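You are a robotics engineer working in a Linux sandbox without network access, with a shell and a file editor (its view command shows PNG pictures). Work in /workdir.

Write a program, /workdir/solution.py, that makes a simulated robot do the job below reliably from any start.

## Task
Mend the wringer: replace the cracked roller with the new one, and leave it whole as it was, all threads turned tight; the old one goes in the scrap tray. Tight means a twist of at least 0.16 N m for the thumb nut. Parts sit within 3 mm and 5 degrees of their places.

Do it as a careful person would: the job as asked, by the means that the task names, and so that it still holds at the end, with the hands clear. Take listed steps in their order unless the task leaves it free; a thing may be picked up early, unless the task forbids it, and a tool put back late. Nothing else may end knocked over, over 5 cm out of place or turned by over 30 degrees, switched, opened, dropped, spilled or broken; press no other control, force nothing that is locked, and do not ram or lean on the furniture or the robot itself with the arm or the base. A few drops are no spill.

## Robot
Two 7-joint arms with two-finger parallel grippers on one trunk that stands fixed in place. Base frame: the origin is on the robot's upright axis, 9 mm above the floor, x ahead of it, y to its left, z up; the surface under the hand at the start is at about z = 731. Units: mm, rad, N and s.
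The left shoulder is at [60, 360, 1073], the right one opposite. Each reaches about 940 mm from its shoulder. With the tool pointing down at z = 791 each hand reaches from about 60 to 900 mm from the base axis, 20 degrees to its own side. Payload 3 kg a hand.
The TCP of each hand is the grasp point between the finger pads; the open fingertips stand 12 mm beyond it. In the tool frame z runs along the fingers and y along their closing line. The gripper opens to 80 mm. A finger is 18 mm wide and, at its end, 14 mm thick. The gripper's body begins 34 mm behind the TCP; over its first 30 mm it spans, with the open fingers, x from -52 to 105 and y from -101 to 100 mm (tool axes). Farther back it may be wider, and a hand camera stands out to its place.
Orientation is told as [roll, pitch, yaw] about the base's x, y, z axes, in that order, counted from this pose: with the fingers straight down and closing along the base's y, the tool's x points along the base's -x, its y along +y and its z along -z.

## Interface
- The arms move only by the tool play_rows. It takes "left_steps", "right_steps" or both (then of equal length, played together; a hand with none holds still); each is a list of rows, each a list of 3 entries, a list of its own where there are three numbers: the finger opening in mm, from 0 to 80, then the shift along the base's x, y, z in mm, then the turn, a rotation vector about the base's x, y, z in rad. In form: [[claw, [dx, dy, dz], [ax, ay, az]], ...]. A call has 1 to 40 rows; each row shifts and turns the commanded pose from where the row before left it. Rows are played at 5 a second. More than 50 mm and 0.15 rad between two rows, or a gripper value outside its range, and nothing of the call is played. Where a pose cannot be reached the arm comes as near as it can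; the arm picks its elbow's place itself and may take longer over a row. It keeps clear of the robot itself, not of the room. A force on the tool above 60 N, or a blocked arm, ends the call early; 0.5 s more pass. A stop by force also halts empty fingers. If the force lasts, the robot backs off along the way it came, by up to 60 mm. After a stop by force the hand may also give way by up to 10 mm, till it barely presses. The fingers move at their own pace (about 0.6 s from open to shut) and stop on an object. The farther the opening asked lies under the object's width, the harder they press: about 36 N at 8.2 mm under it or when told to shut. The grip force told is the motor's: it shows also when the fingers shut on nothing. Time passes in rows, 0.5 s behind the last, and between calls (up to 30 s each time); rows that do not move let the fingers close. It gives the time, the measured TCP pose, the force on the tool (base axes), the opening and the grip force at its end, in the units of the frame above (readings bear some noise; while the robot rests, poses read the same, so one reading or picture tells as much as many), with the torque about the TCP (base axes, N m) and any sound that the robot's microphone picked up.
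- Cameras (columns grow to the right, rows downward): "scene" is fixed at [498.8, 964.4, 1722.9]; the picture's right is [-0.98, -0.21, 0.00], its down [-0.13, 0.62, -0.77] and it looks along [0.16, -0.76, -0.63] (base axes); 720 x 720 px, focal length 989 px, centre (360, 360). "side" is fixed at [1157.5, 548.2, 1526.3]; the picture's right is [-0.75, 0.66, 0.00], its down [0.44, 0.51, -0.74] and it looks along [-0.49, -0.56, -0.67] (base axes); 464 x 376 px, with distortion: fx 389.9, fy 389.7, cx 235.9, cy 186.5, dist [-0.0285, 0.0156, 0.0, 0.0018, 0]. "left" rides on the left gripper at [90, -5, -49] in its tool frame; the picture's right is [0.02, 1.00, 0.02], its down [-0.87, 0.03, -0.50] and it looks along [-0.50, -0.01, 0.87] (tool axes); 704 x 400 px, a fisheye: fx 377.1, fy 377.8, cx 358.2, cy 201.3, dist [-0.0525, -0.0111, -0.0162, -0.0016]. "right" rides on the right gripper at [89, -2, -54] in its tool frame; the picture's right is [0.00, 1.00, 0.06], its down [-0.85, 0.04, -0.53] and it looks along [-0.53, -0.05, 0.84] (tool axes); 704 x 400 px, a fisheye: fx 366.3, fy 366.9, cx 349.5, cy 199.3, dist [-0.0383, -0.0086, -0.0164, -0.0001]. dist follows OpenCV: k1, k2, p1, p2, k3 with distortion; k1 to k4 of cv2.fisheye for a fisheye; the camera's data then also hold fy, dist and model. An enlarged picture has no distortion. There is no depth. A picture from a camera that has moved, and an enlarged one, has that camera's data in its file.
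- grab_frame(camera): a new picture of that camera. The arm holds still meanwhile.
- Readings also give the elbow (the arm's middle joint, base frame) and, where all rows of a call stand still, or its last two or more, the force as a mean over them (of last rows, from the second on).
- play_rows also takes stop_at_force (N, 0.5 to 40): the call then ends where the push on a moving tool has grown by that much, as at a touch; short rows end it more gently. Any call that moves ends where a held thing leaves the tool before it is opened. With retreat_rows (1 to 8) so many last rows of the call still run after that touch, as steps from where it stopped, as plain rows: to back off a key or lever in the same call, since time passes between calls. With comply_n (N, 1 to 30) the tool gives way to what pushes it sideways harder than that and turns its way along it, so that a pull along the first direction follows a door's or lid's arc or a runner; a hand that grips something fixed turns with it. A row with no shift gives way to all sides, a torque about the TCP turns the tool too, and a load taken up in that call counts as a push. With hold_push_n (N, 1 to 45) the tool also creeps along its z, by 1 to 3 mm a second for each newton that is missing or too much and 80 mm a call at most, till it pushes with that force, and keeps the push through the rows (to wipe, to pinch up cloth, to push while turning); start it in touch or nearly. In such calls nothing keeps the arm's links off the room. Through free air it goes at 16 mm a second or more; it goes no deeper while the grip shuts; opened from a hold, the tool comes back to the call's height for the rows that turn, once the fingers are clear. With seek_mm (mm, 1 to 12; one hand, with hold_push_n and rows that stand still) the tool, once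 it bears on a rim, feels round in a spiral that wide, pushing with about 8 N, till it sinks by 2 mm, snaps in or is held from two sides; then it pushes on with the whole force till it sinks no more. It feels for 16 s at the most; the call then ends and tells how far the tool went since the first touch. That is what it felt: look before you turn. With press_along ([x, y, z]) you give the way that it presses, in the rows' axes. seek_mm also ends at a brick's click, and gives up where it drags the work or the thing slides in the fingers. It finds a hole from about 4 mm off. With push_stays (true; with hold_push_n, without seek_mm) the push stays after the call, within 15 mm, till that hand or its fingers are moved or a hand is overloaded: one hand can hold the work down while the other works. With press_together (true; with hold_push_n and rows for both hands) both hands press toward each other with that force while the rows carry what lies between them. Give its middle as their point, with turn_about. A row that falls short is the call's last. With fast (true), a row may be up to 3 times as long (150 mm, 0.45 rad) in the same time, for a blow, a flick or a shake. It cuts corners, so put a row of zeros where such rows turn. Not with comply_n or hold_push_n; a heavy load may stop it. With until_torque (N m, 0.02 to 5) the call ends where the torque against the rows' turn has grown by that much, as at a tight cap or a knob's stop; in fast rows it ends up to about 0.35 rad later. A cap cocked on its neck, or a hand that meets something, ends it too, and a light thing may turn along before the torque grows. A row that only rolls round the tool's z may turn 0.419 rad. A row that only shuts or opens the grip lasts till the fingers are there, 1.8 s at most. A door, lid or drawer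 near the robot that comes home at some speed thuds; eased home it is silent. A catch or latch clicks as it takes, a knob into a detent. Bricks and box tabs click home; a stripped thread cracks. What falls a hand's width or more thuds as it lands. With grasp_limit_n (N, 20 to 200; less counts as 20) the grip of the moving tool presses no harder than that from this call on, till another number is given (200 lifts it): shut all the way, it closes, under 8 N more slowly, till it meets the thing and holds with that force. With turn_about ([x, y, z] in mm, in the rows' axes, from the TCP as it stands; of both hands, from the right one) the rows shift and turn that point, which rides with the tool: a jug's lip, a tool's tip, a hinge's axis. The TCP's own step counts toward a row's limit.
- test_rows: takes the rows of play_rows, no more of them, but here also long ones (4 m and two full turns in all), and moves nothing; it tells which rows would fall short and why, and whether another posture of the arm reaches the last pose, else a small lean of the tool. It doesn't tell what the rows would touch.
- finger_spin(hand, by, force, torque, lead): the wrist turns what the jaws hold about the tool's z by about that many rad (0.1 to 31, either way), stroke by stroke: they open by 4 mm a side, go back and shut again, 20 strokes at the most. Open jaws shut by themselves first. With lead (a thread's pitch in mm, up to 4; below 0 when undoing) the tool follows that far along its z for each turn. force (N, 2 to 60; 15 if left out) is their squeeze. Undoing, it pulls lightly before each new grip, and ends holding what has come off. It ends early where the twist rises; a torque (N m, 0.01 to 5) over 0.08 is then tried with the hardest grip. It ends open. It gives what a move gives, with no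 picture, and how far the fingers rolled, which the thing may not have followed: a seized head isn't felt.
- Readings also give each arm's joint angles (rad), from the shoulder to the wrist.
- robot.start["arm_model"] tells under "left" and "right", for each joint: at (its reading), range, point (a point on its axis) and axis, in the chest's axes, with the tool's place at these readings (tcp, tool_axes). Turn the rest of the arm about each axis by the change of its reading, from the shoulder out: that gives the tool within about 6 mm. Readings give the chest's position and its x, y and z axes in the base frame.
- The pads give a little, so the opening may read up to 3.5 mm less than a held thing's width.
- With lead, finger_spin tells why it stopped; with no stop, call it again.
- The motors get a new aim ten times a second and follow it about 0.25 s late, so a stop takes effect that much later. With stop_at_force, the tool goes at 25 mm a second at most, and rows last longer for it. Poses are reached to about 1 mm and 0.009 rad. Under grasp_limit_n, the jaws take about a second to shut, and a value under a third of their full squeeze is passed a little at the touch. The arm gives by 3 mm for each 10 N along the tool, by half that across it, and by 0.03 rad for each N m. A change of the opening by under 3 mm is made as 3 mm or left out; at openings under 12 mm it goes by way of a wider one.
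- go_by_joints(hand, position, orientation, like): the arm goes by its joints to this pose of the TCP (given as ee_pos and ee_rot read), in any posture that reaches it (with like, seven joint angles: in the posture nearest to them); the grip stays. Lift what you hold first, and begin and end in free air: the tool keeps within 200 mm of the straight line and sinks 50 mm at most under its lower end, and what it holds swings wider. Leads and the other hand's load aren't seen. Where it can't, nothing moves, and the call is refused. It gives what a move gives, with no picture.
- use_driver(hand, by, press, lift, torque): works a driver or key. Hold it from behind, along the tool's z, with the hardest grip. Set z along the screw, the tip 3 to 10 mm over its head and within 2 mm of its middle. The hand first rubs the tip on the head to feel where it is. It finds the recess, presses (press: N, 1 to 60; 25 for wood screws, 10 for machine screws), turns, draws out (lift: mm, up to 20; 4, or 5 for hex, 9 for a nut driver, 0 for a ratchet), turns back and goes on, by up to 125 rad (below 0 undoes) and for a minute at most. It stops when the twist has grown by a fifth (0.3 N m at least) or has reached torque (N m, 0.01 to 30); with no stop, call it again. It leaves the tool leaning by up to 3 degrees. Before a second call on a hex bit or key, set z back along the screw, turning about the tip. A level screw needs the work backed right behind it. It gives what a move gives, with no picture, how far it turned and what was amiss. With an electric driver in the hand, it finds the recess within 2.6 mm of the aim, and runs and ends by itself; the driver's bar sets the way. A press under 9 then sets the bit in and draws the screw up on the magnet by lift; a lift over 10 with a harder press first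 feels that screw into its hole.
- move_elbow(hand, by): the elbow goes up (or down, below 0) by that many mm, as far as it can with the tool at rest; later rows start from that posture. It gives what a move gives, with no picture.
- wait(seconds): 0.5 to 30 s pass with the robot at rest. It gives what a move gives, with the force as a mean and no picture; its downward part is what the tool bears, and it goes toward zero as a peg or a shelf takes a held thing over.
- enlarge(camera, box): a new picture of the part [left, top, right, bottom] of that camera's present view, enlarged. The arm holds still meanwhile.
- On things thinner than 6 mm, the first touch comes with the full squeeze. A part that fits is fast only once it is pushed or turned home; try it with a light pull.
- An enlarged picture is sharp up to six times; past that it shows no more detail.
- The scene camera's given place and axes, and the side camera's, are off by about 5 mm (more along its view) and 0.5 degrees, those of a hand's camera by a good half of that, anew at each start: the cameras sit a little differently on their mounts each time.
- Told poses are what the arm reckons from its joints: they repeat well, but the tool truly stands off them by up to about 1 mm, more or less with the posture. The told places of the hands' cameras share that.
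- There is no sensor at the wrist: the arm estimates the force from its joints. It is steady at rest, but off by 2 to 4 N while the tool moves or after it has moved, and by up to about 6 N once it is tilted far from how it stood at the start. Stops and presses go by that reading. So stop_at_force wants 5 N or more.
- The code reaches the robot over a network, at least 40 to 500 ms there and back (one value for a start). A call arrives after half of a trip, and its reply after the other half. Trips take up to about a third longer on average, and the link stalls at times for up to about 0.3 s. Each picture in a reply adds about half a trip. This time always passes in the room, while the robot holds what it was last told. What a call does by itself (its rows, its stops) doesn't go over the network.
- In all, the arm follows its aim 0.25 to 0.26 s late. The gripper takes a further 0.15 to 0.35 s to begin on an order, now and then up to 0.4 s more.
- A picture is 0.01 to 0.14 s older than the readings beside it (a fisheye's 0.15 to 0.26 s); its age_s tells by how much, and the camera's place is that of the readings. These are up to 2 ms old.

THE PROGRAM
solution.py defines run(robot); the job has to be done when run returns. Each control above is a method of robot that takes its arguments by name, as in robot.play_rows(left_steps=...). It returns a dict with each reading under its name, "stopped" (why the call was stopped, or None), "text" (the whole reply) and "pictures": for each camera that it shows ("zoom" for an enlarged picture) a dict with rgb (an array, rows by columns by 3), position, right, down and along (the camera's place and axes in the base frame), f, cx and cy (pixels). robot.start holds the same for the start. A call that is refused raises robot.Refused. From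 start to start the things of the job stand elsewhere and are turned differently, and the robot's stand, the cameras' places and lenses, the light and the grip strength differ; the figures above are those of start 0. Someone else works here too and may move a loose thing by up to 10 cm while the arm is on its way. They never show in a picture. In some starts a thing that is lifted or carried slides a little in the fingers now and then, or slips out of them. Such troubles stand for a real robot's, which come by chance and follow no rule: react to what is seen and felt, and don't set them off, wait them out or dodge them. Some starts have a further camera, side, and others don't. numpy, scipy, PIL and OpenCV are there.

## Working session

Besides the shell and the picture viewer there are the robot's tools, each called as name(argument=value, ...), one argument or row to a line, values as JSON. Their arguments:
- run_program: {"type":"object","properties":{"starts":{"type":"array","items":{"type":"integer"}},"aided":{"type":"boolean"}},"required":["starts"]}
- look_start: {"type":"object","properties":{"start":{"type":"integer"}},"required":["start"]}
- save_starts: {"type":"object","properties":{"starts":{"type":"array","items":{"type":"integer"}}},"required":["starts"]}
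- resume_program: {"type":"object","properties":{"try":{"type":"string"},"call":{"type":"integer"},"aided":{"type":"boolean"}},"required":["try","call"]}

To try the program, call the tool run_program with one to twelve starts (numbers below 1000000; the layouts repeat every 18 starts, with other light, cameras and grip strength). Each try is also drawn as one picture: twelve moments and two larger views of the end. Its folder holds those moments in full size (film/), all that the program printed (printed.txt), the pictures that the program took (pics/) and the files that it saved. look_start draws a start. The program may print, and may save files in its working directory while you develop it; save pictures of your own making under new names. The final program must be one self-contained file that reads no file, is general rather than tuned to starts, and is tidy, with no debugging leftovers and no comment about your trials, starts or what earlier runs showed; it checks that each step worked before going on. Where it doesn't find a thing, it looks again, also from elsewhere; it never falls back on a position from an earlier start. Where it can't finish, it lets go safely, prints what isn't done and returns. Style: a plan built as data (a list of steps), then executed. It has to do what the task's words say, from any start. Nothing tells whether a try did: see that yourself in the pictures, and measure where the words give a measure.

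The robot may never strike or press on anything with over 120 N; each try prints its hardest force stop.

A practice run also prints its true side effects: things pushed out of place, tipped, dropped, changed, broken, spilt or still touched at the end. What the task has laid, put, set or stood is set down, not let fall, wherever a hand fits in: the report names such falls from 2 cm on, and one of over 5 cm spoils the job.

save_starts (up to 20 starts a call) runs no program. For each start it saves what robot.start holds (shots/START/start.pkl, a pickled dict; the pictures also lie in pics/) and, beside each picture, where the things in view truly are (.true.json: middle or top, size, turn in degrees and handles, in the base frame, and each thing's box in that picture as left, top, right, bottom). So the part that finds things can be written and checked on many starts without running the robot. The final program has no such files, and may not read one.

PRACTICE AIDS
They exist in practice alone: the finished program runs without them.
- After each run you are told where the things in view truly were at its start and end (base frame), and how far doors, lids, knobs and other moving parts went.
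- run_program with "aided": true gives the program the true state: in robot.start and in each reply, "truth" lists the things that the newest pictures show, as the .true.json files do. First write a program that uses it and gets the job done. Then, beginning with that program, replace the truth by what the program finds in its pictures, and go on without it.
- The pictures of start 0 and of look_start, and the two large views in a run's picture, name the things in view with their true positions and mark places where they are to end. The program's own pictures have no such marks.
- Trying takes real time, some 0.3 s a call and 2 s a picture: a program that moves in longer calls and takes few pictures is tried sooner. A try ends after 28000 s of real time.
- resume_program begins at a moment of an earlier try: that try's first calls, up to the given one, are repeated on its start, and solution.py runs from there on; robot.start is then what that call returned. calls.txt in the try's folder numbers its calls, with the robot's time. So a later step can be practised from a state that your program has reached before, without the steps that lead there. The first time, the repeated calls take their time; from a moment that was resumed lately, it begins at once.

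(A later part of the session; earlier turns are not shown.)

```bash
cd /workdir && sed -n 331,640p src/f_job.py; cat src/z_dev.py
```

```text
        bare[cells(known)] = False
        room = CELL * cv2.distanceTransform(bare.astype(np.uint8), cv2.DIST_L2, 5)
        clutter = FLOOR_PLAN[::2, ::2][(~self.vacant & (np.abs(plan[..., :2]) < [800, 220]).all(-1))[::2, ::2]]
        obstacles = np.vstack([known, clutter + (bench + 10) * UP])
        allowed = (room > 48) & (np.abs(plan[..., 0]) < 560) & (plan[..., 1] < 175)
        for other in self.loose_parts(part):
            if other.name in ("tray", "new roller"):
                allowed &= norm((FLOOR_PLAN - place(other.pose))[..., :2]) > 125
        allowed[::2] = allowed[:, ::2] = False
        points = FLOOR_PLAN[allowed]
        costs = norm((points - place(part.seat))[:, :2]) - 2 * np.minimum(room[allowed], 70)
        rest = max(part.rests, key=lambda r: lowest(part.resting(UP, r, 0) @ inv(self.held), 50) > -2)
        spins = np.arange(-4, 4) * np.pi / (16 if part.end else 4)
        spine = np.linspace(-1, 1, 13)[:, None] * X * part.shape.high[0]
        for index in np.argsort((costs[:, None] + 40 * np.abs(spins)).ravel()):
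            point, spin = points[index // len(spins)], spins[index % len(spins)]
            yaw = spin + (arm.bearing(point) if part.round else heading(arm.pose)) - heading(rest @ inv(self.held))
            pose = part.resting(point, turn(z=yaw) @ rest, bench)
            hand = pose @ inv(self.held)
            if (room[cells(apply(pose, spine))].min() > 34 and arm.strain(hand) == 0
                    and part.arm.stretch(shift(*place(hand))) < REACH - 20
                    and arm.clearances(hand, 50, obstacles).min() > 2
                    and arm.clearances(hand, 50, known).min() > 10
                    and any(cost < 1 and self.easiest(part.arm, part, pose, grasp, known)[0] < 0.8
                            for cost, grasp in part.grasps(pose)) and self.can_go(hand)):
                return pose
        raise Trouble(f"there is no room on the bench for the {part.name}")

    def set_down(self, pose, start=10):
        """Stand the load in this pose. Gives how much higher than that it came to bear."""
        self.go(raised(pose @ inv(self.held), start + 25))
        if not self.arm.lower(self.arm.hover(pose @ inv(self.check_grip()), start)):
            raise Trouble(f"nothing bears the {self.load.name}")
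        return (self.arm.pose @ self.held)[2, 3] - pose[2, 3]

    def put_down(self, pose):
        """Leave the load on the bench, unless that place turns out to be taken."""
        part = self.load
        if self.set_down(pose) > 7:
            self.vacant[norm((FLOOR_PLAN - place(pose))[..., :2]) < 40] = False
            self.source = None
            raise Trouble(f"something is under the {part.name}")
        self.let_go()
        part.pose = shift(*(place(part.pose) - place(pose))[:2]) @ pose
        part.failures = []

    def put_back(self):
        self.load.astray = True
        self.put_down(self.free_place() if self.source is None else self.source)

    # ------------------------------------------------------------ the nuts

    def sweep(self, nut):
        """The yaws between which the hand turns the nut; a leaning hand reaches only part of the way round."""
        if nut.grasp[2, 0] > 0.01:
            return nut.arm.bearing(place(nut.tight)) + np.array([-1.05, 1.05])
        return nut.arm.middle_yaw(place(nut.tight)) + np.array([-2.095, 2.095])

    def on_nut(self, nut, yaw, turns):
        """The hand's pose on the nut when that is so many turns from tight."""
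        return nut.undone(turns) @ turn(z=yaw) @ nut.grasp

    def swing(self, nut, start, end):
        """Swing the hand round the nut from one yaw to another; shut fingers take it along."""
        count = int(abs(end - start) / (0.31 if nut.grasp[2, 0] > 0.01 else 0.42)) + 1
        after = nut.turns + (end - start) / (2 * np.pi) * (nut.arm.opening == 0)
        poses = [self.on_nut(nut, *values) for values in np.linspace([start, nut.turns], [end, after], count + 1)]
        nut.arm.play([nut.arm.aim] + poses[1:], fast=True)
        nut.turns = max(after, 0)

    def stroke(self, nut, start, end):
        """Grip the nut and turn it. Fingers that still hold it open and swing back first."""
        arm = nut.arm
        if abs(wrap(heading(arm.aim) - start)) > 0.3:
            arm.opening = nut.width + 11
            self.swing(nut, arm.angles(arm.aim)[5], start)
            if not arm.in_step():
                arm.move(self.on_nut(nut, start, nut.turns))
        arm.opening = 0
        self.swing(nut, start, end)
        if abs(arm.width - nut.width) > 4:
            nut.seated = False
            raise Trouble(f"the {nut.name} is not between the fingers")

    def reach_nut(self, nut, yaw, squeeze):
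        arm = self.use(nut.arm)
        arm.opening = nut.width + 14
        self.go(raised(self.on_nut(nut, yaw, nut.turns), 25))
        arm.jaws(arm.opening, grasp_limit_n=squeeze)
        if arm.feel(self.on_nut(nut, yaw, nut.turns), force=9):
            raise Trouble(f"the fingers met something beside the {nut.name}")

    def unscrew(self, nut):
        """Turn the nut till it follows a light pull."""
        arm = nut.arm
        low, high = self.sweep(nut)
        self.reach_nut(nut, low, 200)
        while nut.turns < 2 * THREAD_TURNS:
            self.stroke(nut, low, high)
            if nut.turns > THREAD_TURNS - 2.2:
                before, aim = arm.pose, arm.aim
                arm.play([at_height(aim, before[2, 3] + 4)] * 2)
                if arm.pose[2, 3] > before[2, 3] + 2:
                    nut.turns = nut.thread = nut.thread or min(nut.turns, THREAD_TURNS)
                    nut.seat = nut.undone(nut.thread - 0.3)
                    return self.take(nut, arm.pose @ inv(nut.grasp))
                arm.play([aim])
        nut.turns = 0
        raise Trouble(f"the {nut.name} does not come off")

    def run_down(self, nut, attempt):
        """Start the nut on its stud and turn it till it is nearly home."""
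        arm = nut.arm
        low, high = self.sweep(nut)
        self.install(nut, attempt)
        nut.turns = nut.thread - 0.3
        self.reach_nut(nut, high, 32)
        while nut.turns > 0.3:
            self.stroke(nut, high, low)
        arm.jaws(nut.width + 14)
        arm.move(raised(arm.aim, 30))

    def tighten(self, nut, attempt):
        """Turn the nut till the pads ride over its corners, and measure the twist that this takes."""
        arm = nut.arm
        low, high = self.sweep(nut)
        if not nut.seated:
            self.run_down(nut, attempt)
        self.reach_nut(nut, high, 200 if attempt else 32)
        for _ in range(int(3 * 2 * np.pi / (high - low))):
            self.stroke(nut, high, low + 0.55)
            readings = []
            for yaw in np.linspace(low + 0.55, low, 9)[1:]:
                arm.play([self.on_nut(nut, yaw, 0)])
                readings.append((arm.twist, arm.width))
            arm.jaws(nut.width + 11)
            twists, widths = np.transpose(readings)
            if twists.max() - arm.twist > TIGHT and np.ptp(widths) > 0.35:
                return self.check_home(nut)
        raise Trouble(f"the {nut.name} does not get tight")

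    def check_home(self, nut):
        """See that the nut sits as low as it did at first, as it does only if all parts under it are home."""
        arm = nut.arm
        arm.opening = 70
        arm.move(raised(arm.aim, 22), pace=8)
        pose, sure = fit(arm.look(nut.shape.bulk(nut.tight, 8)), nut.shape, nut.tight, freedoms([X, Y, UP]), [4, 4, 10])
        if sure < SURE or pose[2, 3] > nut.tight[2, 3] + 2.5:
            raise Trouble(f"the {nut.name} is not home")

    # ------------------------------------------------------------ the steps

    def take_out(self, part, goal):
        """Get the part into a hand, from its seat or from the bench. If it is not in one place, try the other next."""
        if self.load is part:
            return
        if not part.seated:
            try:
                return self.fetch(part, goal)
            except Missing:
                part.seated = True
                raise
        part.seated = not part.handled
        if isinstance(part, Nut):
            self.unscrew(part)
        else:
            self.grip_in_seat(part)
        self.lift(part.entry + 16)

    def grip_in_seat(self, part):
        """Grip the part in its seat; one that has fallen back may have stuck at the mouth of its guides."""
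        arm = self.use(part.arm)
        arm.opening = 70
        _, pose = self.easiest(arm, part, part.seat, part.grasp, self.wringer.bulk)
        self.go(raised(pose @ part.grasp, 50 + part.handled * part.entry))
        if part.handled:
            stuck = raised(pose, 0.75 * part.entry)
            ways = freedoms([UP], [part.seat[:3, 1]])
            stuck, sure = fit(arm.look(part.shape.bulk(stuck, 8)), part.shape, stuck, ways, [part.entry / 4 + 4, 0.16])
            pose = stuck if sure > 1.5 * SURE else pose
        self.close_on(part, pose, part.grasp)

    def remove(self, part, _):
        self.take_out(part, part.seat)
        self.put_down(self.free_place())

    def scrap(self, part, _):
        tray = self.parts["tray"]
        floor = shift(z=TRAY_WALL * tray.scale + part.foot)
        self.assign(part, tray.pose @ floor)
        self.take_out(part, tray.pose @ floor)
        self.find(tray)
        cost, pose = self.easiest(self.arm, part, tray.pose @ floor, inv(self.held), self.wringer.bulk)
        if cost > DETOUR:
            self.assign(part, tray.pose @ floor)
            self.put_down(self.free_place())
            raise Trouble("the tray is out of reach")
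        if self.set_down(pose, TRAY_HEIGHT + 8) > 8:
            raise Trouble("the roller did not come down on the tray's floor")
        self.let_go()
        self.find(tray)
        if (np.abs(place(inv(tray.pose) @ part.pose))[:2] > [45, 35]).any():
            raise Trouble("the roller is not in the tray")

    def install(self, part, attempt):
        """Fetch the part and lower it into its seat; where it is blocked, try a little to either side."""
        self.take_out(part, part.seat)
        arm = self.arm
        _, seat = self.easiest(arm, part, part.seat, inv(self.held), self.wringer.bulk)
        self.go(raised(seat @ inv(self.held), part.entry + 22))
        aside = SWAY * self.wringer.pose[:3, attempt % 2]
        for offset in (0 * aside, aside, -aside):
            slide = gap(self.held_at_first, self.check_grip())
            if norm(slide[:3]) > 7 or norm(slide[3:]) > 0.12:
                break
            self.slide_in(shift(*offset) @ seat @ inv(self.held), part.entry)
            miss = gap(seat, arm.pose @ self.check_grip())
            if -6 < miss[2] < 2.8 and norm(miss[3:]) < (0.06 if part.end else 0.12):
                self.let_go()
                part.seated = True
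                return
            arm.move(at_height(arm.aim, (seat @ inv(self.held))[2, 3] + part.entry + 18), pace=12)
        self.put_back()
        raise Trouble(f"the {part.name} does not go into its seat as it was held")

    def slide_in(self, target, entry):
        """Circle while sinking through the mouth of the guides, then go down till the load bears."""
        arm = self.arm
        target = arm.hover(target, entry + 7)
        circles = np.tile(ring(SWAY, 0, 8), (3, 1)) + np.linspace(entry + 2, entry - 3.5, 24)[:, None] * UP
        arm.play([raised(target, entry + 4)] + [shift(*point) @ target for point in circles], stop_at_force=16)
        for _ in range(2):
            arm.lower(target)
            if not 1.2 < arm.pose[2, 3] - target[2, 3] < entry / 2:
                break

    def recover(self):
        """After trouble: free the hand. What fell over its seat may be back in it."""
        arm, part = self.arm, self.load
        if not arm.load_width:
            if part:
                pose, self.load = arm.pose @ self.held, None
                part.seated, part.astray = norm(gap(part.seat, pose)[:2]) < 8, True
                part.pose = part.resting(place(pose), turn(z=heading(pose)), self.wringer.bench)
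            arm.jaws(min(80, arm.width + 14))
        arm.feel(arm.drawn_in(raised(arm.aim, 40)), force=20)
        if self.load and self.source is not None:
            self.put_back()

    def stand_clear(self, _, attempt):
        """Leave whatever is still held on the bench, or else on what is under it, and draw both hands back."""
        if self.load and attempt < 2:
            self.put_back()
        elif self.load:
            self.arm.lower(at_height(self.arm.aim, self.wringer.bench + FINGERTIP))
            self.let_go()
        if self.wringer:
            self.send_home(self.use(self.arm))


PLAN = [
    (Job.find_wringer, None),
    (Job.survey_bench, None),
    (Job.remove, "left nut"),
    (Job.remove, "right nut"),
    (Job.remove, "bar"),
    (Job.remove, "right block"),
    (Job.remove, "left block"),
    (Job.scrap, "old roller"),
    (Job.install, "new roller"),
    (Job.install, "left block"),
    (Job.install, "right block"),
    (Job.install, "bar"),
    (Job.run_down, "right nut"),
    (Job.run_down, "left nut"),
    (Job.tighten, "left nut"),
    (Job.tighten, "right nut"),
    (Job.stand_clear, None),
]


def title(step):
    action, name = step
    return f"{action.__name__.replace('_', ' ')} {name or ''}".strip()


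def carry_out(job, step):
    """Try the step till it has worked. Tells whether it has."""
    action, name = step
    for attempt in range(ATTEMPTS):
        try:
            if job.troubled:
                job.troubled = False
                job.recover()
            action(job, job.parts.get(name), attempt)
            return True
        except (Trouble, job.robot.Refused) as trouble:
            job.troubled = True
            print(f"{title(step)}: {trouble}")
    return False


def run(robot):
    job = Job(robot)
    for number, step in enumerate(PLAN):
        if not carry_out(job, step):
            carry_out(job, PLAN[-1])
            print("Not done:", ", ".join(map(title, PLAN[number:-1] or PLAN[-1:])))
            return
    print("The wringer is mended.")


# ================= development only
import pickle as _pk, time as _tm, sys as _sys, traceback as _tb
np.set_printoptions(precision=2, suppress=True, linewidth=200)
_log = open("dev.txt", "w"); _n = [0]; _S = {}
def _L(*a):
    _print(*a, file=_log, flush=True)
_print = print
def print(*a):
    _L("PRINT", *a)
    if not str(a[0]).isupper(): _print(" ".join(map(str, a))[:90])
_fit = fit
def fit(view, shape, pose, ways, spans):
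    t = _tm.process_time(); p, q = _fit(view, shape, pose, ways, spans); _n[0] += 1
    name = next((k for k, v in _S["job"].parts.items() if v.shape is shape), "?"); who = _sys._getframe(1).f_code.co_name
    g = gap(np.eye(4), inv(pose) @ p); tr = ""
    key = {"nut": "thumb nut", "block": "bearing block", "bar": "pressure bar", "old roller": "cracked roller", "new roller": "new roller"}.get(name.replace("left ", "").replace("right ", ""))
    c = apply(p, (shape.low + shape.high) / 2); T = [t_ for t_ in _S.get("truth") or [] if t_["name"] == key]
    if T:
        b = min(T, key=lambda t_: norm(np.array(t_["centre"]) - c)); tr = f"err {c - b['centre']} tilt {b.get('tilt')} yaw {b.get('yaw')}/{np.degrees(heading(p)):.0f}"
    _L(f"FIT {_n[0]} {who} {name} q={q:.2f} d={g[:3]} {np.degrees(g[3:])} at {place(p)} {tr} {_tm.process_time() - t:.1f}s")
    lens = dict(view.lens); lens["rgb"] = cv2.imencode(".jpg", lens["rgb"], [cv2.IMWRITE_JPEG_QUALITY, 96])[1]
    _pk.dump(dict(lens=lens, corr=inv(view.told) @ view.pose, screens=view.screens, cast=view.cast, name=name, who=who, scale=_S["job"].wringer.scale, pose=pose, ways=ways, spans=spans, p=p, q=q, truth=T, hand=_S["job"].arm.pose), open(f"fit{_n[0]:03d}.pkl", "wb"))
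    return p, q
class _R:
    def __init__(s, r): s.r = r; s.start = r.start; s.Refused = r.Refused; s.n = 0
    def __getattr__(s, name):
        def call(**k):
            r = getattr(s.r, name)(**k); s.n += 1
            if name in ("enlarge", "grab_frame"): _S["truth"] = r.get("truth")
            if "time" in r: _S["t"] = r["time"]
            if name == "play_rows":
                h = "left" if "left_steps" in k else "right"
                extra = [l for l in r["text"].split("\n") if not l.startswith(("left_", "right_", "chest", "time", "right joints", "left joints"))]
                _L(f" c{s.n} t{r['time']} {h[0]} {len(k[h + '_steps'])} {_sys._getframe(2).f_code.co_name}", r[h + "_ee_pos"], r[h + "_ee_rot"], "F", r[h + "_contact_force"], "Tz", r[h + "_torque"][2], "w", r[h + "_grip_width"], r[h + "_finger_force"], *[e[:170] for e in extra])
            return r
        return call
def _wrap(name, after):
    f = getattr(Job, name)
    def g(self, *a, **k):
        r = f(self, *a, **k); _L(name.upper(), *after(self, r, *a)); return r
    setattr(Job, name, g)
_wrap("slide_in", lambda s, r, t, e: (s.load.name, gap(t, s.arm.pose).round(3)))
_wrap("choose_grasp", lambda s, r, p, g: (p.name, r[0].name, gap(np.eye(4), r[1]), r[2]))
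_wrap("free_place", lambda s, r: (s.load.name, gap(np.eye(4), r)))
_wrap("set_down", lambda s, r, *a: (s.load.name, "%.1f" % r))
_Job_init = Job.__init__
def _init(self, robot): _S["job"] = self; _Job_init(self, robot)
Job.__init__ = _init
_carry = carry_out
def carry_out(job, step):
    _L("STEP", title(step), "call", job.robot.n, "t", _S.get("t")); ok = _carry(job, step)
    if step[0] is Job.find_wringer and ok:
        _L("W", place(job.wringer.pose), np.degrees(heading(job.wringer.pose)), "k %.4f" % job.wringer.scale, *[gap(np.eye(4), a.correction) * [1, 1, 1, 57, 57, 57] for a in job.arms])
        for p in job.parts.values():
            if p.arm: _L("  ", p.name, p.arm.name, p.arm.angles(p.seat @ p.grasp), "%.0f" % p.arm.stretch(p.seat @ p.grasp))
    if step[0] is Job.survey_bench and ok: cv2.imwrite("vacant.png", job.vacant.astype(np.uint8) * 255)
    return ok and title(step) != _STOP
_run = run
def run(robot):
    try: _run(_R(robot))
    except Exception: _L(_tb.format_exc()); _print(_tb.format_exc()[-600:])
    _L("END", _S.get("t"))
```

```bash
cd /workdir && ls; ls runs 2>/dev/null | tail -20; cat lg.py dg.py ed.py build.py
```

```text
E0.pkl
bias.py
build.py
dev.py
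dg.py
ed.py
exp2.py
exp3.py
exp_lib.py
fp.py
lg.py
mont.py
pics
recal.py
refit.py
runs
shots
show.py
sl.py
solution.py
src
src_011
src_013
start0
t1.py
t10.py
t11.py
t12.py
t2.py
t3.py
t4.py
t5.py
t6.py
t7.py
t8.py
t9.py
truth.py
v
012_start8
013_start0
014_start4
014_start9
015_start10
015_start15
015_start4
015_start5
015_start8
015_start9
912_start0
912_start1
912_start11
912_start13
912_start14
912_start16
912_start3
912_start4
912_start7
912_start8
import sys,re
run,st,a=sys.argv[1:4]; n=int(sys.argv[4]) if len(sys.argv)>4 else 60; skip=int(sys.argv[5]) if len(sys.argv)>5 else 0
L=open('/workdir/runs/%03d_start%s/dev.txt'%(int(run),st)).read().split('\n')
i=next(k for k,l in enumerate(L) if re.search(a,l))
for l in L[i+skip:i+skip+n]: print(re.sub(r'\s+',' ',l.replace(',','')).replace('[ ','[').replace(' ]',']')[:200])
import sys,re,glob
run=int(sys.argv[1]); pat=sys.argv[2]; sts=sys.argv[3].split(',') if len(sys.argv)>3 and sys.argv[3]!='*' else None; w=int(sys.argv[4]) if len(sys.argv)>4 else 150
for f in sorted(glob.glob('/workdir/runs/%03d_start*/dev.txt'%run),key=lambda f:int(f.split('start')[1].split('/')[0])):
    st=f.split('start')[1].split('/')[0]
    if sts and st not in sts: continue
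    for l in open(f):
        if re.search(pat,l): print(st,re.sub(r'\s+',' ',l.replace(',','').replace('PRINT ','')).replace('[ ','[').replace(' ]',']').replace('-0. ','0 ').replace('0. ','0 ')[:w])
def sub(f,a,b):
    f='/workdir/src/'+f; s=open(f).read(); assert s.count(a)==1,(f,s.count(a),a); open(f,'w').write(s.replace(a,b))
def between(f,a,b,new):
    f='/workdir/src/'+f; s=open(f).read(); assert s.count(a)==1,(f,s.count(a),a); i=s.index(a); j=s.index(b,i+1) if b else len(s); open(f,'w').write(s[:i]+new+s[j:])
import glob,sys
src=''.join(open(f).read() for f in sorted(glob.glob('/workdir/src/[a-y]_*.py')))
if len(sys.argv)>1 and sys.argv[1]=='dev':
    src+=open('/workdir/src/z_dev.py').read()+'_STOP = %r\n'%(sys.argv[2] if len(sys.argv)>2 else None)
    if len(sys.argv)>3: src+=open(sys.argv[3]).read()
open('/workdir/solution.py','w').write(src); compile(src,'solution.py','exec'); print(len(src.split('\n')),'lines')
```

```bash
cd /workdir && python dg.py 15 'STEP|PRINT|CHOOSE|FREE_P|SET_DOWN|^W' 10 170; ls runs/015_start10 | grep -v '^fit' ; cat runs/015_start10/printed.txt | head -20
```

```text
10 STEP find wringer call 0 t None 
10 W [776.46 52.39 733.99] 96.76462240533215 k 0.9435 [-1.96 -1.29 -1.79 0.05 -0.06 -0.02] [-1.19 3.29 1.85 0.03 -0.02 0.02] 
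10 STEP survey bench call 51 t 88.9 
10 STEP remove left nut call 60 t 100.0 
10 FREE_PLACE left nut [645. 115. 742.01 0 0 -0.4] 
10 SET_DOWN left nut -0.6 
10 STEP remove right nut call 98 t 188.0 
10 FREE_PLACE right nut [655. -25. 742.01 0 0 0.51] 
10 SET_DOWN right nut 0.8 
10 STEP remove bar call 138 t 279.9 
10 FREE_PLACE bar [735. 415. 741.06 0 0 1.89] 
10 SET_DOWN bar -0.3 
10 STEP remove right block call 153 t 309.0 
10 FREE_PLACE right block [795. -265. 771.73 0 0 1.69] 
10 SET_DOWN right block -0.1 
10 STEP remove left block call 170 t 337.7 
10 FREE_PLACE left block [645. 45. 771.73 0 0 1.69] 
10 SET_DOWN left block -0.5 
10 STEP scrap old roller call 186 t 367.6 
10 SET_DOWN old roller 0.1 
10 STEP install new roller call 215 t 417.4 
10 CHOOSE_GRASP new roller left [0 0 3. 0 0.08 0.] True 
10 STEP install left block call 234 t 457.3 
10 CHOOSE_GRASP left block left [0 0 8.55 0 0 3.14] True 
10 STEP install right block call 253 t 490.8 
10 CHOOSE_GRASP right block right [0 0 11.05 0 -0.15 0.] True 
10 CHOOSE_GRASP right block right [0 4.5 0 -1.21 1.21 1.21] False 
10 CHOOSE_GRASP right block right [0 4.5 0 -1.21 -1.21 -1.21] False 
10 CHOOSE_GRASP right block right [0 4.5 0 -1.21 -1.21 -1.21] False 
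10 CHOOSE_GRASP right block right [0 4.5 0 -1.21 1.21 1.21] False 
10 CHOOSE_GRASP right block right [0 4.5 0 -1.21 1.21 1.21] False 
10 CHOOSE_GRASP right block right [0 4.5 0 -1.21 -1.21 -1.21] False 
10 CHOOSE_GRASP right block right [0 4.5 0 -1.21 1.21 1.21] False 
10 install right block: the right block cannot be picked up 
10 CHOOSE_GRASP right block right [0 4.5 0 -1.21 -1.21 -1.21] False 
10 CHOOSE_GRASP right block right [0 4.5 0 -1.21 -1.21 -1.21] False 
10 CHOOSE_GRASP right block right [0 4.5 0 -1.21 1.21 1.21] False 
10 CHOOSE_GRASP right block right [0 4.5 0 -1.21 1.21 1.21] False 
10 CHOOSE_GRASP right block right [0 4.5 0 -1.21 -1.21 -1.21] False 
10 CHOOSE_GRASP right block right [0 4.5 0 -1.21 1.21 1.21] False 
10 CHOOSE_GRASP right block right [0 4.5 0 -1.21 -1.21 -1.21] False 
10 CHOOSE_GRASP right block right [0 4.5 0 -1.21 1.21 1.21] False 
10 install right block: the right block cannot be picked up 
10 CHOOSE_GRASP right block right [0 4.5 0 -1.21 -1.21 -1.21] False 
10 CHOOSE_GRASP right block right [0 4.5 0 -1.21 -1.21 -1.21] False 
10 CHOOSE_GRASP right block right [0 4.5 0 -1.21 1.21 1.21] False 
10 CHOOSE_GRASP right block right [0 4.5 0 -1.21 1.21 1.21] False 
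10 CHOOSE_GRASP right block right [0 4.5 0 -1.21 -1.21 -1.21] False 
10 CHOOSE_GRASP right block right [0 4.5 0 -1.21 -1.21 -1.21] False 
10 CHOOSE_GRASP right block right [0 4.5 0 -1.21 1.21 1.21] False 
10 CHOOSE_GRASP right block right [0 4.5 0 -1.21 1.21 1.21] False 
10 install right block: the right block cannot be picked up 
10 CHOOSE_GRASP right block right [0 4.5 0 -1.21 -1.21 -1.21] False 
10 CHOOSE_GRASP right block right [0 4.5 0 -1.21 1.21 1.21] False 
10 CHOOSE_GRASP right block right [0 4.5 0 -1.21 -1.21 -1.21] False 
10 CHOOSE_GRASP right block right [0 4.5 0 -1.21 1.21 1.21] False 
10 CHOOSE_GRASP right block right [0 4.5 0 -1.21 -1.21 -1.21] False 
10 CHOOSE_GRASP right block right [0 4.5 0 -1.21 -1.21 -1.21] False 
10 CHOOSE_GRASP right block right [0 4.5 0 -1.21 1.21 1.21] False 
10 CHOOSE_GRASP right block right [0 4.5 0 -1.21 1.21 1.21] False 
10 install right block: the right block cannot be picked up 
10 CHOOSE_GRASP right block right [0 4.5 0 -1.21 -1.21 -1.21] False 
10 CHOOSE_GRASP right block right [0 4.5 0 -1.21 1.21 1.21] False 
10 CHOOSE_GRASP right block right [0 4.5 0 -1.21 -1.21 -1.21] False 
10 CHOOSE_GRASP right block right [0 4.5 0 -1.21 -1.21 -1.21] False 
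10 CHOOSE_GRASP right block right [0 4.5 0 -1.21 1.21 1.21] False 
10 CHOOSE_GRASP right block right [0 4.5 0 -1.21 1.21 1.21] False 
10 CHOOSE_GRASP right block right [0 4.5 0 -1.21 -1.21 -1.21] False 
10 CHOOSE_GRASP right block right [0 4.5 0 -1.21 1.21 1.21] False 
10 install right block: the right block cannot be picked up 
10 CHOOSE_GRASP right block right [0 4.5 0 -1.21 -1.21 -1.21] False 
10 CHOOSE_GRASP right block right [0 4.5 0 -1.21 1.21 1.21] False 
10 CHOOSE_GRASP right block right [0 4.5 0 -1.21 -1.21 -1.21] False 
10 CHOOSE_GRASP right block right [0 4.5 0 -1.21 1.21 1.21] False 
10 CHOOSE_GRASP right block right [0 4.5 0 -1.21 -1.21 -1.21] False 
10 CHOOSE_GRASP right block right [0 4.5 0 -1.21 1.21 1.21] False 
10 CHOOSE_GRASP right block right [0 4.5 0 -1.21 -1.21 -1.21] False 
10 CHOOSE_GRASP right block right [0 4.5 0 -1.21 1.21 1.21] False 
10 install right block: the right block cannot be picked up 
10 STEP stand clear call 481 t 866.4 
10 Not done: install right block install bar run down right nut run down left nut tighten left nut tighten right nut 
calls.txt
dev.txt
film
film.png
pics
printed.txt
solution.py
vacant.png
install right block: the right block cannot be picked up
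install right block: the right block cannot be picked up
install right block: the right block cannot be picked up
install right block: the right block cannot be picked up
install right block: the right block cannot be picked up
install right block: the right block cannot be picked up
Not done: install right block, install bar, run down right nut, run down left nut, tighten
```

```bash
cd /workdir && python lg.py 15 10 'STEP remove right block' 75
```

```text
STEP remove right block call 153 t 309.0
 c154 t312.6 l 15 move [398.5 470.1 1082.6] [-0.009 0.0 -0.002] F [1.5 -2.0 -0.3] Tz -0.17 w 43.6 0.1
 c156 t314.4 l 1 move [400.6 470.3 1083.4] [0.003 0.002 0.005] F [1.6 -2.1 -0.9] Tz -0.11 w 43.6 0.0
 c157 t318.7 r 16 move [789.9 -60.4 947.1] [0.007 -0.157 1.69] F [-0.6 -0.8 0.0] Tz 0.16 w 70.2 0.1
 c158 t320.0 r 1 move [790.5 -61.1 923.1] [0.007 -0.157 1.688] F [-1.0 -0.3 0.5] Tz 0.04 w 42.2 0.0
 c159 t321.9 r 7 feel [790.4 -61.0 896.8] [0.007 -0.157 1.688] F [-1.3 -0.1 1.3] Tz 0.15 w 42.2 0.0
 c160 t323.3 r 2 jaws [790.6 -60.9 896.9] [0.005 -0.157 1.688] F [-0.1 0.1 1.2] Tz 0.15 w 25.6 36.1
FIT 20 check_grip right block q=0.72 d=[0.53 0.51 -0.21] [-0. -0. -0.] at [789.86 -59.49 886.15] err [-0.21 0.5 0.05] tilt 2 yaw -83.0/97 0.4s
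 c162 t325.9 r 8 feel [790.3 -60.4 935.4] [0.007 -0.157 1.688] F [0.6 -1.3 -0.2] Tz 0.16 w 25.6 36.4
FREE_PLACE right block [795. -265. 771.73 0. 0. 1.69]
 c163 t329.3 r 14 move [795.6 -267.1 817.2] [0.007 -0.157 1.69] F [-0.7 -0.5 0.0] Tz 0.17 w 25.6 36.0
FIT 21 check_grip right block q=0.72 d=[-0.22 -0.17 0.12] [-0. -0.98 -0.] at [794.93 -266. 806.67] err [-0.2 0.25 -0.42] tilt 2 yaw -83.0/97 0.4s
 c166 t331.9 r 3 move [796.0 -267.2 793.1] [0.007 -0.157 1.69] F [-0.4 -1.6 -0.2] Tz 0.1 w 25.6 35.4
 c167 t334.4 r 12 feel [795.0 -266.4 782.4] [0.002 -0.162 1.681] F [-1.0 -0.6 0.3] Tz 0.29 w 25.6 35.3 stopped in row 10 (right hand): the force on the tool changed by as much as was asked; the comman
SET_DOWN right block -0.1
 c169 t336.8 r 2 jaws [795.0 -266.4 782.4] [0.002 -0.162 1.681] F [-0.8 -0.5 0.1] Tz 0.29 w 40.4 0.0
 c170 t337.7 r 2 move [794.8 -266.6 827.2] [0.002 -0.162 1.681] F [0.2 -0.5 -1.1] Tz 0.15 w 40.4 0.1
STEP remove left block call 170 t 337.7
 c171 t342.0 r 18 move [399.2 -470.5 1082.4] [-0.002 0.002 0.005] F [-0.2 0.8 -0.4] Tz 0.26 w 40.4 0.2
 c172 t345.8 l 14 move [763.0 163.7 945.8] [0.002 0.002 -1.449] F [0.3 0.6 -0.1] Tz -0.43 w 69.6 0.0
 c173 t347.0 l 1 move [763.4 164.0 922.7] [0.002 0.002 -1.449] F [-0.1 0.1 -2.9] Tz -0.13 w 42.8 0.0
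 c174 t349.0 l 7 feel [763.1 163.9 894.6] [0.002 0.002 -1.449] F [0.3 -0.4 0.0] Tz 0.0 w 42.8 0.1
 c175 t350.9 l 2 jaws [763.3 163.9 894.7] [0.002 0.002 -1.449] F [0.6 -0.4 -0.1] Tz 0.0 w 25.6 35.8
FIT 22 check_grip left block q=0.81 d=[-0.13 0.09 -1.] [0. -0. 0.] at [763.13 164.69 885.36] err [0.16 -0.3 -0.73] tilt 1 yaw -83.0/97 0.4s
 c177 t353.5 l 8 feel [763.5 164.1 932.6] [0.002 0.002 -1.449] F [0.3 0.0 -2.2] Tz -0.22 w 25.6 35.7
FREE_PLACE left block [645. 45. 771.73 0. 0. 1.69]
 c178 t356.6 l 13 move [645.2 43.3 847.8] [0.002 0.002 -1.449] F [-0.2 -0.2 -1.1] Tz 0.22 w 25.6 35.9
 c179 t359.0 l 9 feel [645.1 43.1 815.5] [0.002 0.002 -1.449] F [0.3 0.3 -1.1] Tz 0.03 w 25.6 35.6
FIT 23 check_grip left block q=0.77 d=[-0.16 0.35 -0.12] [-0. 0.48 -0.] at [644.6 43.79 805.94] err [-0.35 -0.34 -1.16] tilt 1 yaw -83.0/97 0.3s
 c182 t361.6 l 3 move [645.2 43.3 790.7] [0.002 0.002 -1.449] F [0.6 0.2 -2.5] Tz 0.03 w 25.6 36.3
 c183 t364.2 l 12 feel [645.5 44.7 780.6] [0.002 0.002 -1.449] F [1.2 0.1 -2.7] Tz 0.07 w 25.6 36.2 stopped in row 10 (left hand): the force on the tool changed by as much as was asked; the commanded 
SET_DOWN left block -0.5
 c185 t366.6 l 2 jaws [645.6 44.6 780.6] [0.002 0.002 -1.449] F [1.2 -0.1 -3.0] Tz 0.06 w 40.4 0.1
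 c186 t367.6 l 2 move [645.3 44.9 824.8] [0.002 0.002 -1.449] F [0.2 1.2 -2.4] Tz -0.34 w 40.4 0.2
STEP scrap old roller call 186 t 367.6
 c187 t372.8 l 17 move [400.2 468.9 1082.4] [0.003 0.004 0.001] F [0.3 -0.8 -2.3] Tz -0.14 w 40.4 0.1
 c188 t378.0 r 21 move [774.6 51.5 903.4] [-0.389 0.08 1.658] F [-0.2 0.0 -0.6] Tz -0.03 w 69.6 0.1
 c189 t379.1 r 3 feel [774.6 51.3 894.9] [-0.388 0.08 1.658] F [-0.3 0.5 0.4] Tz 0.0 w 69.6 0.1
 c190 t380.4 r 1 move [774.8 51.6 904.5] [-0.387 0.081 1.667] F [-0.8 -0.1 -1.1] Tz 0.08 w 53.6 0.0
 c191 t383.9 r 15 feel [774.2 51.8 844.6] [-0.387 0.081 1.667] F [-0.4 -0.7 0.1] Tz 0.15 w 53.6 0.0
 c192 t385.8 r 2 jaws [775.1 51.3 845.3] [-0.393 0.081 1.667] F [1.6 -1.9 1.7] Tz 0.11 w 36.2 36.2
FIT 24 check_grip old roller q=0.77 d=[-0. 0.01 0.41] [-0. 0. -0.76] at [775.85 52.31 843.15] err [-0.15 0.31 0.15] tilt 10 yaw -83.0/97 0.4s
 c194 t388.8 r 10 feel [774.6 51.7 890.8] [-0.389 0.08 1.667] F [-0.9 -0.1 -3.9] Tz -0.06 w 36.2 35.4
 c195 t392.3 r 15 move [484.2 -381.3 984.9] [0.002 0.003 1.672] F [0.0 -0.3 -2.0] Tz 0.11 w 36.2 36.0
FIT 25 fit_lying tray q=0.90 d=[-4.79 2.37 0.] [0. 0. 1.53] at [657.64 -239.79 733.99] 0.3s
 c199 t397.1 r 12 move [657.0 -241.4 828.0] [-0.263 0.087 1.583] F [0.5 0.9 -1.2] Tz 0.16 w 36.2 35.4
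 c201 t399.0 r 1 move [656.7 -241.1 830.7] [-0.263 0.077 1.576] F [0.4 0.5 -2.4] Tz 0.01 w 36.2 36.0
 c202 t400.1 r 3 feel [656.3 -241.0 821.8] [-0.26 0.077 1.578] F [-0.9 0.0 -0.7] Tz 0.15 w 36.2 35.7
FIT 26 check_grip old roller q=0.79 d=[0.65 -0.33 0.19] [0. -0.2 0.] at [657.11 -239.4 819.93] err [0.11 1.6 -0.07] tilt 2 yaw -89.0/91 0.3s
 c205 t402.8 r 3 move [656.9 -240.7 796.8] [-0.26 0.077 1.58] F [-0.2 0.0 -0.9] Tz 0.17 w 36.2 36.1
 c206 t407.2 r 21 feel [657.7 -240.7 758.9] [-0.264 0.082 1.578] F [-0.6 -0.8 -0.7] Tz 0.0 w 36.2 36.0 stopped in row 20 (right hand): the force on the tool changed by as much as was asked; the comman
SET_DOWN old roller 0.1
 c208 t409.6 r 2 jaws [657.3 -240.4 760.1] [-0.253 0.08 1.58] F [-0.2 -0.9 1.4] Tz -0.07 w 49.6 0.1
 c209 t410.6 r 2 move [656.8 -240.7 803.6] [-0.262 0.082 1.577] F [0.1 0.6 -0.6] Tz 0.06 w 51.2 0.1
 c210 t414.5 r 17 move [538.8 -268.5 985.8] [0.005 -0.003 0.196] F [0.5 0.1 0.1] Tz 0.03 w 80.0 0.0
 c212 t416.3 r 1 move [541.3 -268.4 986.3] [0.0 0.004 0.198] F [0.7 0.6 -0.4] Tz 0.1 w 80.0 0.0
FIT 27 fit_lying tray q=0.91 d=[-2.33 4.04 0.] [0. 0. 1.88] at [655.97 -242.34 733.99] 0.4s
STEP install new roller call 215 t 417.4
CHOOSE_GRASP new roller left [0. 0. 3. 0. 0.08 0.] True
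 c216 t421.0 r 8 move [400.2 -470.1 1083.9] [-0.004 0.0 0.002] F [0.0 0.1 0.4] Tz 0.13 w 80.0 0.0
 c217 t426.9 l 20 move [621.1 351.8 803.8] [0.002 0.096 -1.513] F [0.5 -1.4 -1.8] Tz 0.01 w 69.6 0.1
FIT 28 fit_lying new roller q=0.36 d=[-1.18 -0.01 0.01] [-0.01 -0. -0.43] at [622.68 311.75 751.44] err [-0.32 -0.25 -0.56] tilt 15 yaw -87.0/93 0.5s
FIT 29 fit_lying new roller q=0.49 d=[0.21 -0.03 0.12] [-0. 0.5 0.04] at [622.7 311.96 751.56] err [-0.3 -0.04 -0.44] tilt 15 yaw -87.0/93 1.4s
 c220 t431.2 l 1 move [622.6 311.3 799.3] [0.003 0.085 -1.522] F [1.4 -1.3 -2.1] Tz -0.17 w 53.6 0.1
 c221 t434.1 l 12 feel [622.9 312.0 754.1] [0.003 0.085 -1.522] F [0.6 -1.2 -1.5] Tz -0.23 w 53.6 0.1
 c222 t435.4 l 2 jaws [622.8 312.1 753.7] [0.003 0.085 -1.522] F [0.5 -0.4 -1.2] Tz -0.09 w 36.2 36.2
FIT 30 check_grip new roller q=0.73 d=[-0. 0.08 0.17] [-0. -0. -0.07] at [622.89 311.97 751.73] err [-0.11 -0.03 -0.27] tilt 15 yaw -87.0/-87 0.5s
 c224 t437.6 l 5 feel [622.4 312.4 773.6] [0.003 0.085 -1.522] F [-0.4 -1.4 -2.9] Tz -0.24 w 36.2 36.7
 c225 t441.6 l 17 move [776.1 52.1 897.9] [0.133 0.082 -1.442] F [0.6 -1.0 -2.7] Tz -0.07 w 36.2 35.9
FIT 31 check_grip new roller q=0.61 d=[-0. -0.46 -0.16] [-0. 0.09 0.] at [776.02 52.06 895.23] err [0.02 -0.94 -0.77] tilt 8 yaw -83.0/-83 0.4s
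 c228 t444.1 l 2 move [776.4 52.2 882.5] [0.133 0.082 -1.442] F [-0.8 -0.3 -2.7] Tz 0.06 w 36.2 35.9
 c229 t449.6 l 25 slide_in [777.0 51.0 872.5] [0.129 0.082 -1.44] F [-2.8 3.4 -2.0] Tz -0.1 w 36.2 36.1
 c230 t453.3 l 18 feel [776.2 52.6 844.3] [0.131 0.082 -1.438] F [-1.4 -0.2 -1.4] Tz -0.06 w 36.2 36.4 stopped in row 16 (left hand): the force on the tool changed by as much as was asked; the command
SLIDE_IN new roller [0.01 0.2 -0.62 0. -0. 0.]
FIT 32 check_grip new roller q=0.67 d=[-0.01 -0.04 -0.24] [0. 0.19 0.] at [776.54 52.61 842.11] err [-0.46 -0.39 -0.89] tilt 8 yaw -83.0/-83 0.4s
```

```bash
cd /workdir && ls runs/015_start10/film runs/015_start10/pics | head -90 | tr '\n' ' '; grep -n -E 'grab_frame' runs/015_start10/calls.txt | head; cat mont.py
```

```text
runs/015_start10/film: 00_0s.png 01_33s.png 02_78s.png 03_108s.png 04_157s.png 05_203s.png 06_284s.png 07_357s.png 08_494s.png 09_618s.png 10_822s.png 11_874s.png  runs/015_start10/pics: 000_left.json 000_left.png 000_right.json 000_right.png 000_scene.json 000_scene.png 000_side.json 000_side.png 001_zoom.json 001_zoom.png 006_zoom.json 006_zoom.png 009_zoom.json 009_zoom.png 014_zoom.json 014_zoom.png 019_zoom.json 019_zoom.png 026_zoom.json 026_zoom.png 038_zoom.json 038_zoom.png 041_zoom.json 041_zoom.png 046_zoom.json 046_zoom.png 051_zoom.json 051_zoom.png 056_zoom.json 056_zoom.png 066_right.json 066_right.png 067_zoom.json 067_zoom.png 072_left.json 072_left.png 073_zoom.json 073_zoom.png 110_zoom.json 110_zoom.png 115_zoom.json 115_zoom.png 156_zoom.json 156_zoom.png 162_zoom.json 162_zoom.png 174_zoom.json 174_zoom.png 179_zoom.json 179_zoom.png 193_zoom.json 193_zoom.png 197_zoom.json 197_zoom.png 209_zoom.json 209_zoom.png 215_zoom.json 215_zoom.png 228_zoom.json 228_zoom.png 232_right.json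 232_right.png 233_zoom.json 233_zoom.png 240_zoom.json 240_zoom.png 250_right.json 250_right.png 251_zoom.json 251_zoom.png 256_zoom.json 256_zoom.png 260_zoom.json 260_zoom.png 264_zoom.json 54:54 93.2 s grab_frame
59:59 100.0 s grab_frame
197:197 393.4 s grab_frame
214:214 417.4 s grab_frame
262:262 507.0 s grab_frame
import sys,cv2,numpy as np
def mont(ims,cols,w=None,out='v/t.jpg',labels=None):
    ims=[cv2.imread(i) if isinstance(i,str) else i for i in ims]
    if w: ims=[cv2.resize(i,(w,int(i.shape[0]*w/i.shape[1])),interpolation=cv2.INTER_AREA if w<i.shape[1] else cv2.INTER_CUBIC) for i in ims]
    H=max(i.shape[0] for i in ims);W=max(i.shape[1] for i in ims)
    rows=(len(ims)+cols-1)//cols
    M=np.zeros((rows*H,cols*W,3),np.uint8)
    for k,i in enumerate(ims):
        if i.ndim==2:i=np.dstack([i]*3)
        M[k//cols*H:k//cols*H+i.shape[0],k%cols*W:k%cols*W+i.shape[1]]=i
        if labels: cv2.putText(M,str(labels[k]),(k%cols*W+3,k//cols*H+14),0,0.5,(0,255,255),1)
    cv2.imwrite('/workdir/'+out,M,[cv2.IMWRITE_JPEG_QUALITY,92])
if __name__=='__main__':
    mont(sys.argv[4:],int(sys.argv[2]),int(sys.argv[3]),sys.argv[1],[f.split('/')[-1] for f in sys.argv[4:]])
```

```bash
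cd /workdir && P=runs/015_start10; python mont.py v/a.jpg 2 700 $P/pics/232_right.png $P/pics/250_right.png $P/film/07_357s.png $P/film/08_494s.png
```

```text
(no output)
```

View /workdir/v/a.jpg

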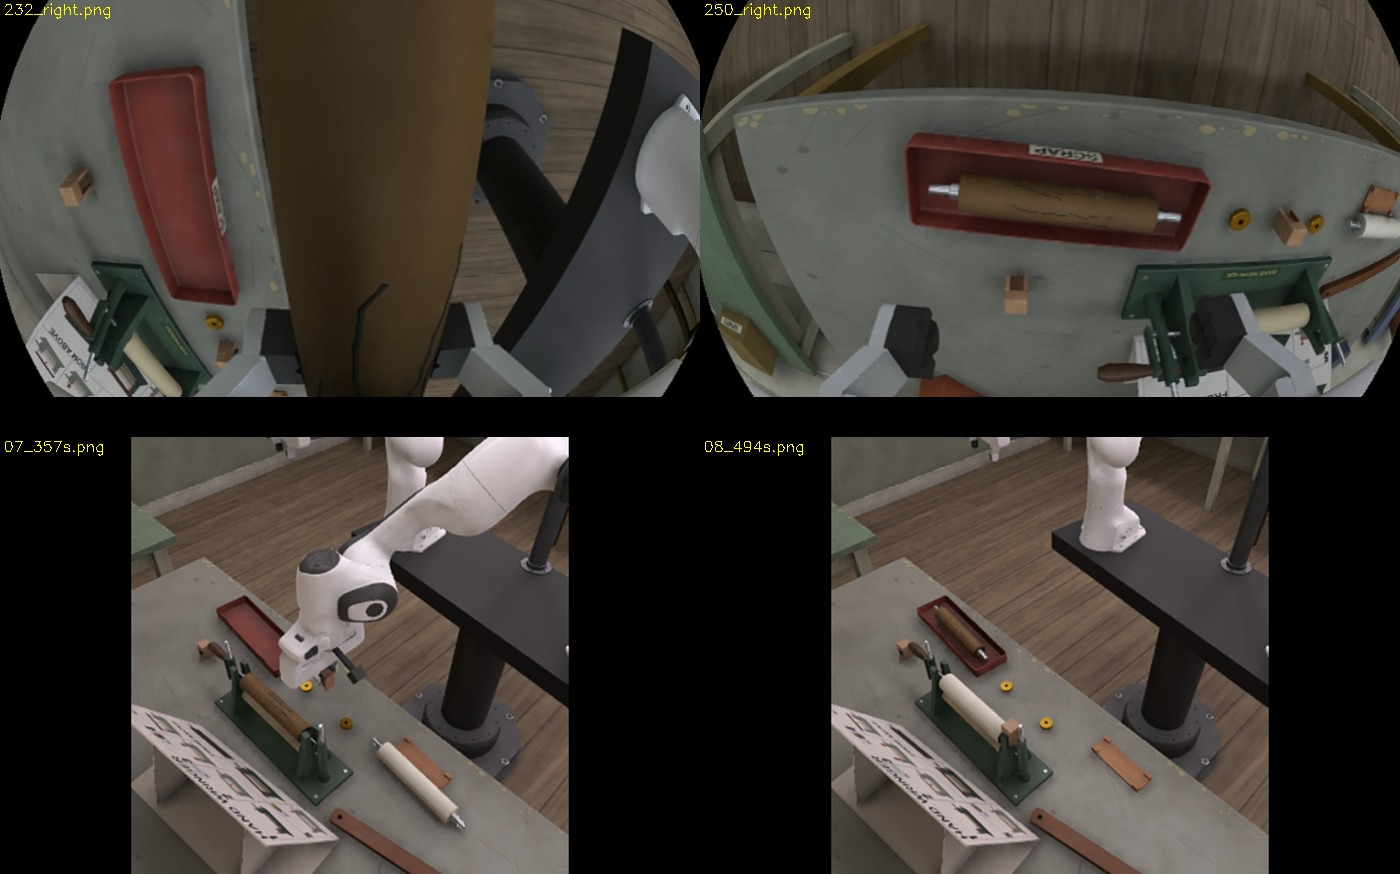

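```bash
cd /workdir && python lg.py 15 10 'STEP install right block' 40
```

```text
STEP install right block call 253 t 490.8
CHOOSE_GRASP right block right [0. 0. 11.05 0. -0.15 0.] True
 c254 t494.3 l 14 move [399.7 470.0 1082.8] [-0.002 0.0 -0.002] F [2.0 -0.7 -1.4] Tz -0.08 w 40.4 0.0
 c255 t499.1 r 20 move [796.3 -264.8 833.4] [-0.003 -0.148 1.688] F [-0.3 0.1 0.6] Tz 0.16 w 70.0 0.0
 c257 t500.9 r 1 move [794.5 -264.9 832.4] [-0.003 -0.148 1.686] F [-0.4 -0.9 0.7] Tz 0.19 w 70.0 0.0
FIT 37 fit_lying right block q=0.00 d=[0. 0. 0.] [0. 0. 0.] at [794.81 -264.88 771.73] err [-63.19 -45.88 9.63] tilt 90 yaw 168.0/97 0.1s
 c260 t505.9 r 16 move [675.8 -285.2 986.4] [0.0 0.002 0.129] F [1.0 0.5 -0.7] Tz 0.02 w 80.0 0.0
FIT 38 fit_lying right block q=0.12 d=[7.61 0.68 0.] [0. 0. 2.21] at [847.46 -218.77 771.73] err [-10.54 0.23 9.63] tilt 90 yaw 168.0/168 0.3s
FIT 39 fit_lying right block q=0.15 d=[0.6 -7.44 0.] [0. 0. 3.24] at [847.64 -218.73 771.73] err [-10.36 0.27 9.63] tilt 90 yaw 168.0/-101 0.3s
FIT 40 fit_lying right block q=0.13 d=[-7.62 -0.61 0.] [0. 0. 3.1] at [847.46 -218.7 771.73] err [-10.54 0.3 9.63] tilt 90 yaw 168.0/-11 0.4s
FIT 41 fit_lying right block q=0.15 d=[-0.57 7.29 0.] [0. 0. 2.53] at [847.79 -218.74 771.73] err [-10.21 0.26 9.63] tilt 90 yaw 168.0/78 0.4s
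FIT 42 fit_lying right block q=0.54 d=[0. -1.2 -4.33] [-2.07 0. 0.] at [844.87 -216.17 747.19] err [1.62 -0.39 0.19] tilt 90 yaw 168.0/168 0.4s
FIT 43 fit_lying right block q=0.10 d=[0. -3.96 4.63] [-2.51 0. 0.] at [846.26 -238.13 747.19] err [-8.63 -4.35 0.19] tilt 90 yaw 168.0/-102 0.3s
FIT 44 fit_lying right block q=0.24 d=[0. 2.24 0.96] [-2.56 0. 0.] at [871.11 -221.82 747.19] err [-1.67 0.28 0.19] tilt 90 yaw 168.0/-12 0.4s
FIT 45 fit_lying right block q=0.08 d=[0. 5.47 6.5] [-1.6 0. 0.] at [855.07 -197.72 747.19] err [-6.27 6.56 0.19] tilt 90 yaw 168.0/77 0.4s
FIT 46 fit_lying right block q=0.10 d=[6.12 -0. 6.65] [0. 3.58 0.] at [854.47 -197.42 747.19] err [-6.36 6.75 0.19] tilt 90 yaw 168.0/169 0.4s
FIT 47 fit_lying right block q=0.28 d=[-1.09 -0. -4.08] [0. 2.2 0.] at [844.6 -216.21 747.19] err [1.36 -0.4 0.19] tilt 90 yaw 168.0/-102 0.4s
FIT 48 fit_lying right block q=0.11 d=[-3.98 0. 4.52] [0. 2.52 0.] at [846.28 -238.01 747.19] err [-8.62 -4.24 0.19] tilt 90 yaw 168.0/-12 0.4s
FIT 49 fit_lying right block q=0.19 d=[2.56 0. 1.09] [0. 3. 0.] at [871.32 -221.54 747.19] err [-1.48 0.44 0.19] tilt 90 yaw 168.0/79 0.4s
CHOOSE_GRASP right block right [0. 4.5 0. -1.21 1.21 1.21] False
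 c264 t514.4 r 10 move [837.1 -231.2 893.5] [0.0 -0.001 -0.215] F [-0.3 -0.4 0.9] Tz 0.14 w 70.0 0.1
FIT 50 fit_lying right block q=0.76 d=[0. 0.4 0.22] [0.01 0. -0.] at [844.56 -216.51 747.19] err [1.31 -0.74 0.19] tilt 90 yaw 168.0/168 0.4s
CHOOSE_GRASP right block right [0. 4.5 0. -1.21 -1.21 -1.21] False
 c268 t522.4 r 29 move [837.2 -230.6 892.9] [-0.002 0.0 2.93] F [0.4 -1.0 0.0] Tz 0.17 w 70.0 0.1
FIT 51 fit_lying right block q=0.71 d=[0. -0.56 2.21] [-0.04 0. 0.] at [842.52 -215.5 747.19] err [-0.73 0.29 0.19] tilt 90 yaw 168.0/168 0.4s
CHOOSE_GRASP right block right [0. 4.5 0. -1.21 -1.21 -1.21] False
 c272 t526.1 r 8 move [837.8 -229.9 893.1] [-0.002 0.0 2.93] F [-0.1 0.2 0.1] Tz 0.23 w 70.0 0.1
FIT 52 fit_lying right block q=0.68 d=[0. -0.15 -0.1] [0.06 0. -0.] at [842.65 -215.37 747.19] err [-0.6 0.4 0.19] tilt 90 yaw 168.0/168 0.4s
CHOOSE_GRASP right block right [0. 4.5 0. -1.21 1.21 1.21] False
 c276 t534.1 r 29 move [838.0 -229.8 892.6] [-0.004 0.002 -0.211] F [-1.1 -0.6 1.3] Tz 0.04 w 70.0 0.0
FIT 53 fit_lying right block q=0.79 d=[0. 0.86 -2.12] [-0.03 0. 0.] at [844.53 -216.67 747.19] err [1.28 -0.89 0.19] tilt 90 yaw 168.0/168 0.3s
CHOOSE_GRASP right block right [0. 4.5 0. -1.21 1.21 1.21] False
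 c280 t537.8 r 8 move [838.3 -230.7 892.7] [-0.002 -0.001 -0.211] F [-0.6 -1.0 1.0] Tz 0.15 w 70.0 0.0
FIT 54 fit_lying right block q=0.77 d=[0. 0.19 0.04] [0.08 0. -0.] at [844.45 -216.85 747.19] err [1.2 -1.09 0.19] tilt 90 yaw 168.0/168 0.4s
CHOOSE_GRASP right block right [0. 4.5 0. -1.21 -1.21 -1.21] False
 c284 t545.7 r 29 move [838.2 -230.7 893.1] [0.002 -0.002 2.929] F [-1.2 -0.5 0.9] Tz 0.06 w 70.0 0.0
FIT 55 fit_lying right block q=0.69 d=[0. -1.14 2.21] [-0.13 0. 0.] at [842.54 -215.26 747.19] err [-0.71 0.54 0.19] tilt 90 yaw 168.0/168 0.4s
CHOOSE_GRASP right block right [0. 4.5 0. -1.21 1.21 1.21] False
 c288 t553.7 r 29 move [838.4 -228.2 892.7] [0.002 -0.004 -0.213] F [-0.3 -0.4 0.9] Tz 0.18 w 70.0 0.1
 c290 t555.5 r 1 move [836.9 -229.7 893.2] [-0.005 0.0 -0.211] F [-0.3 -0.7 0.0] Tz 0.03 w 70.0 0.0
```

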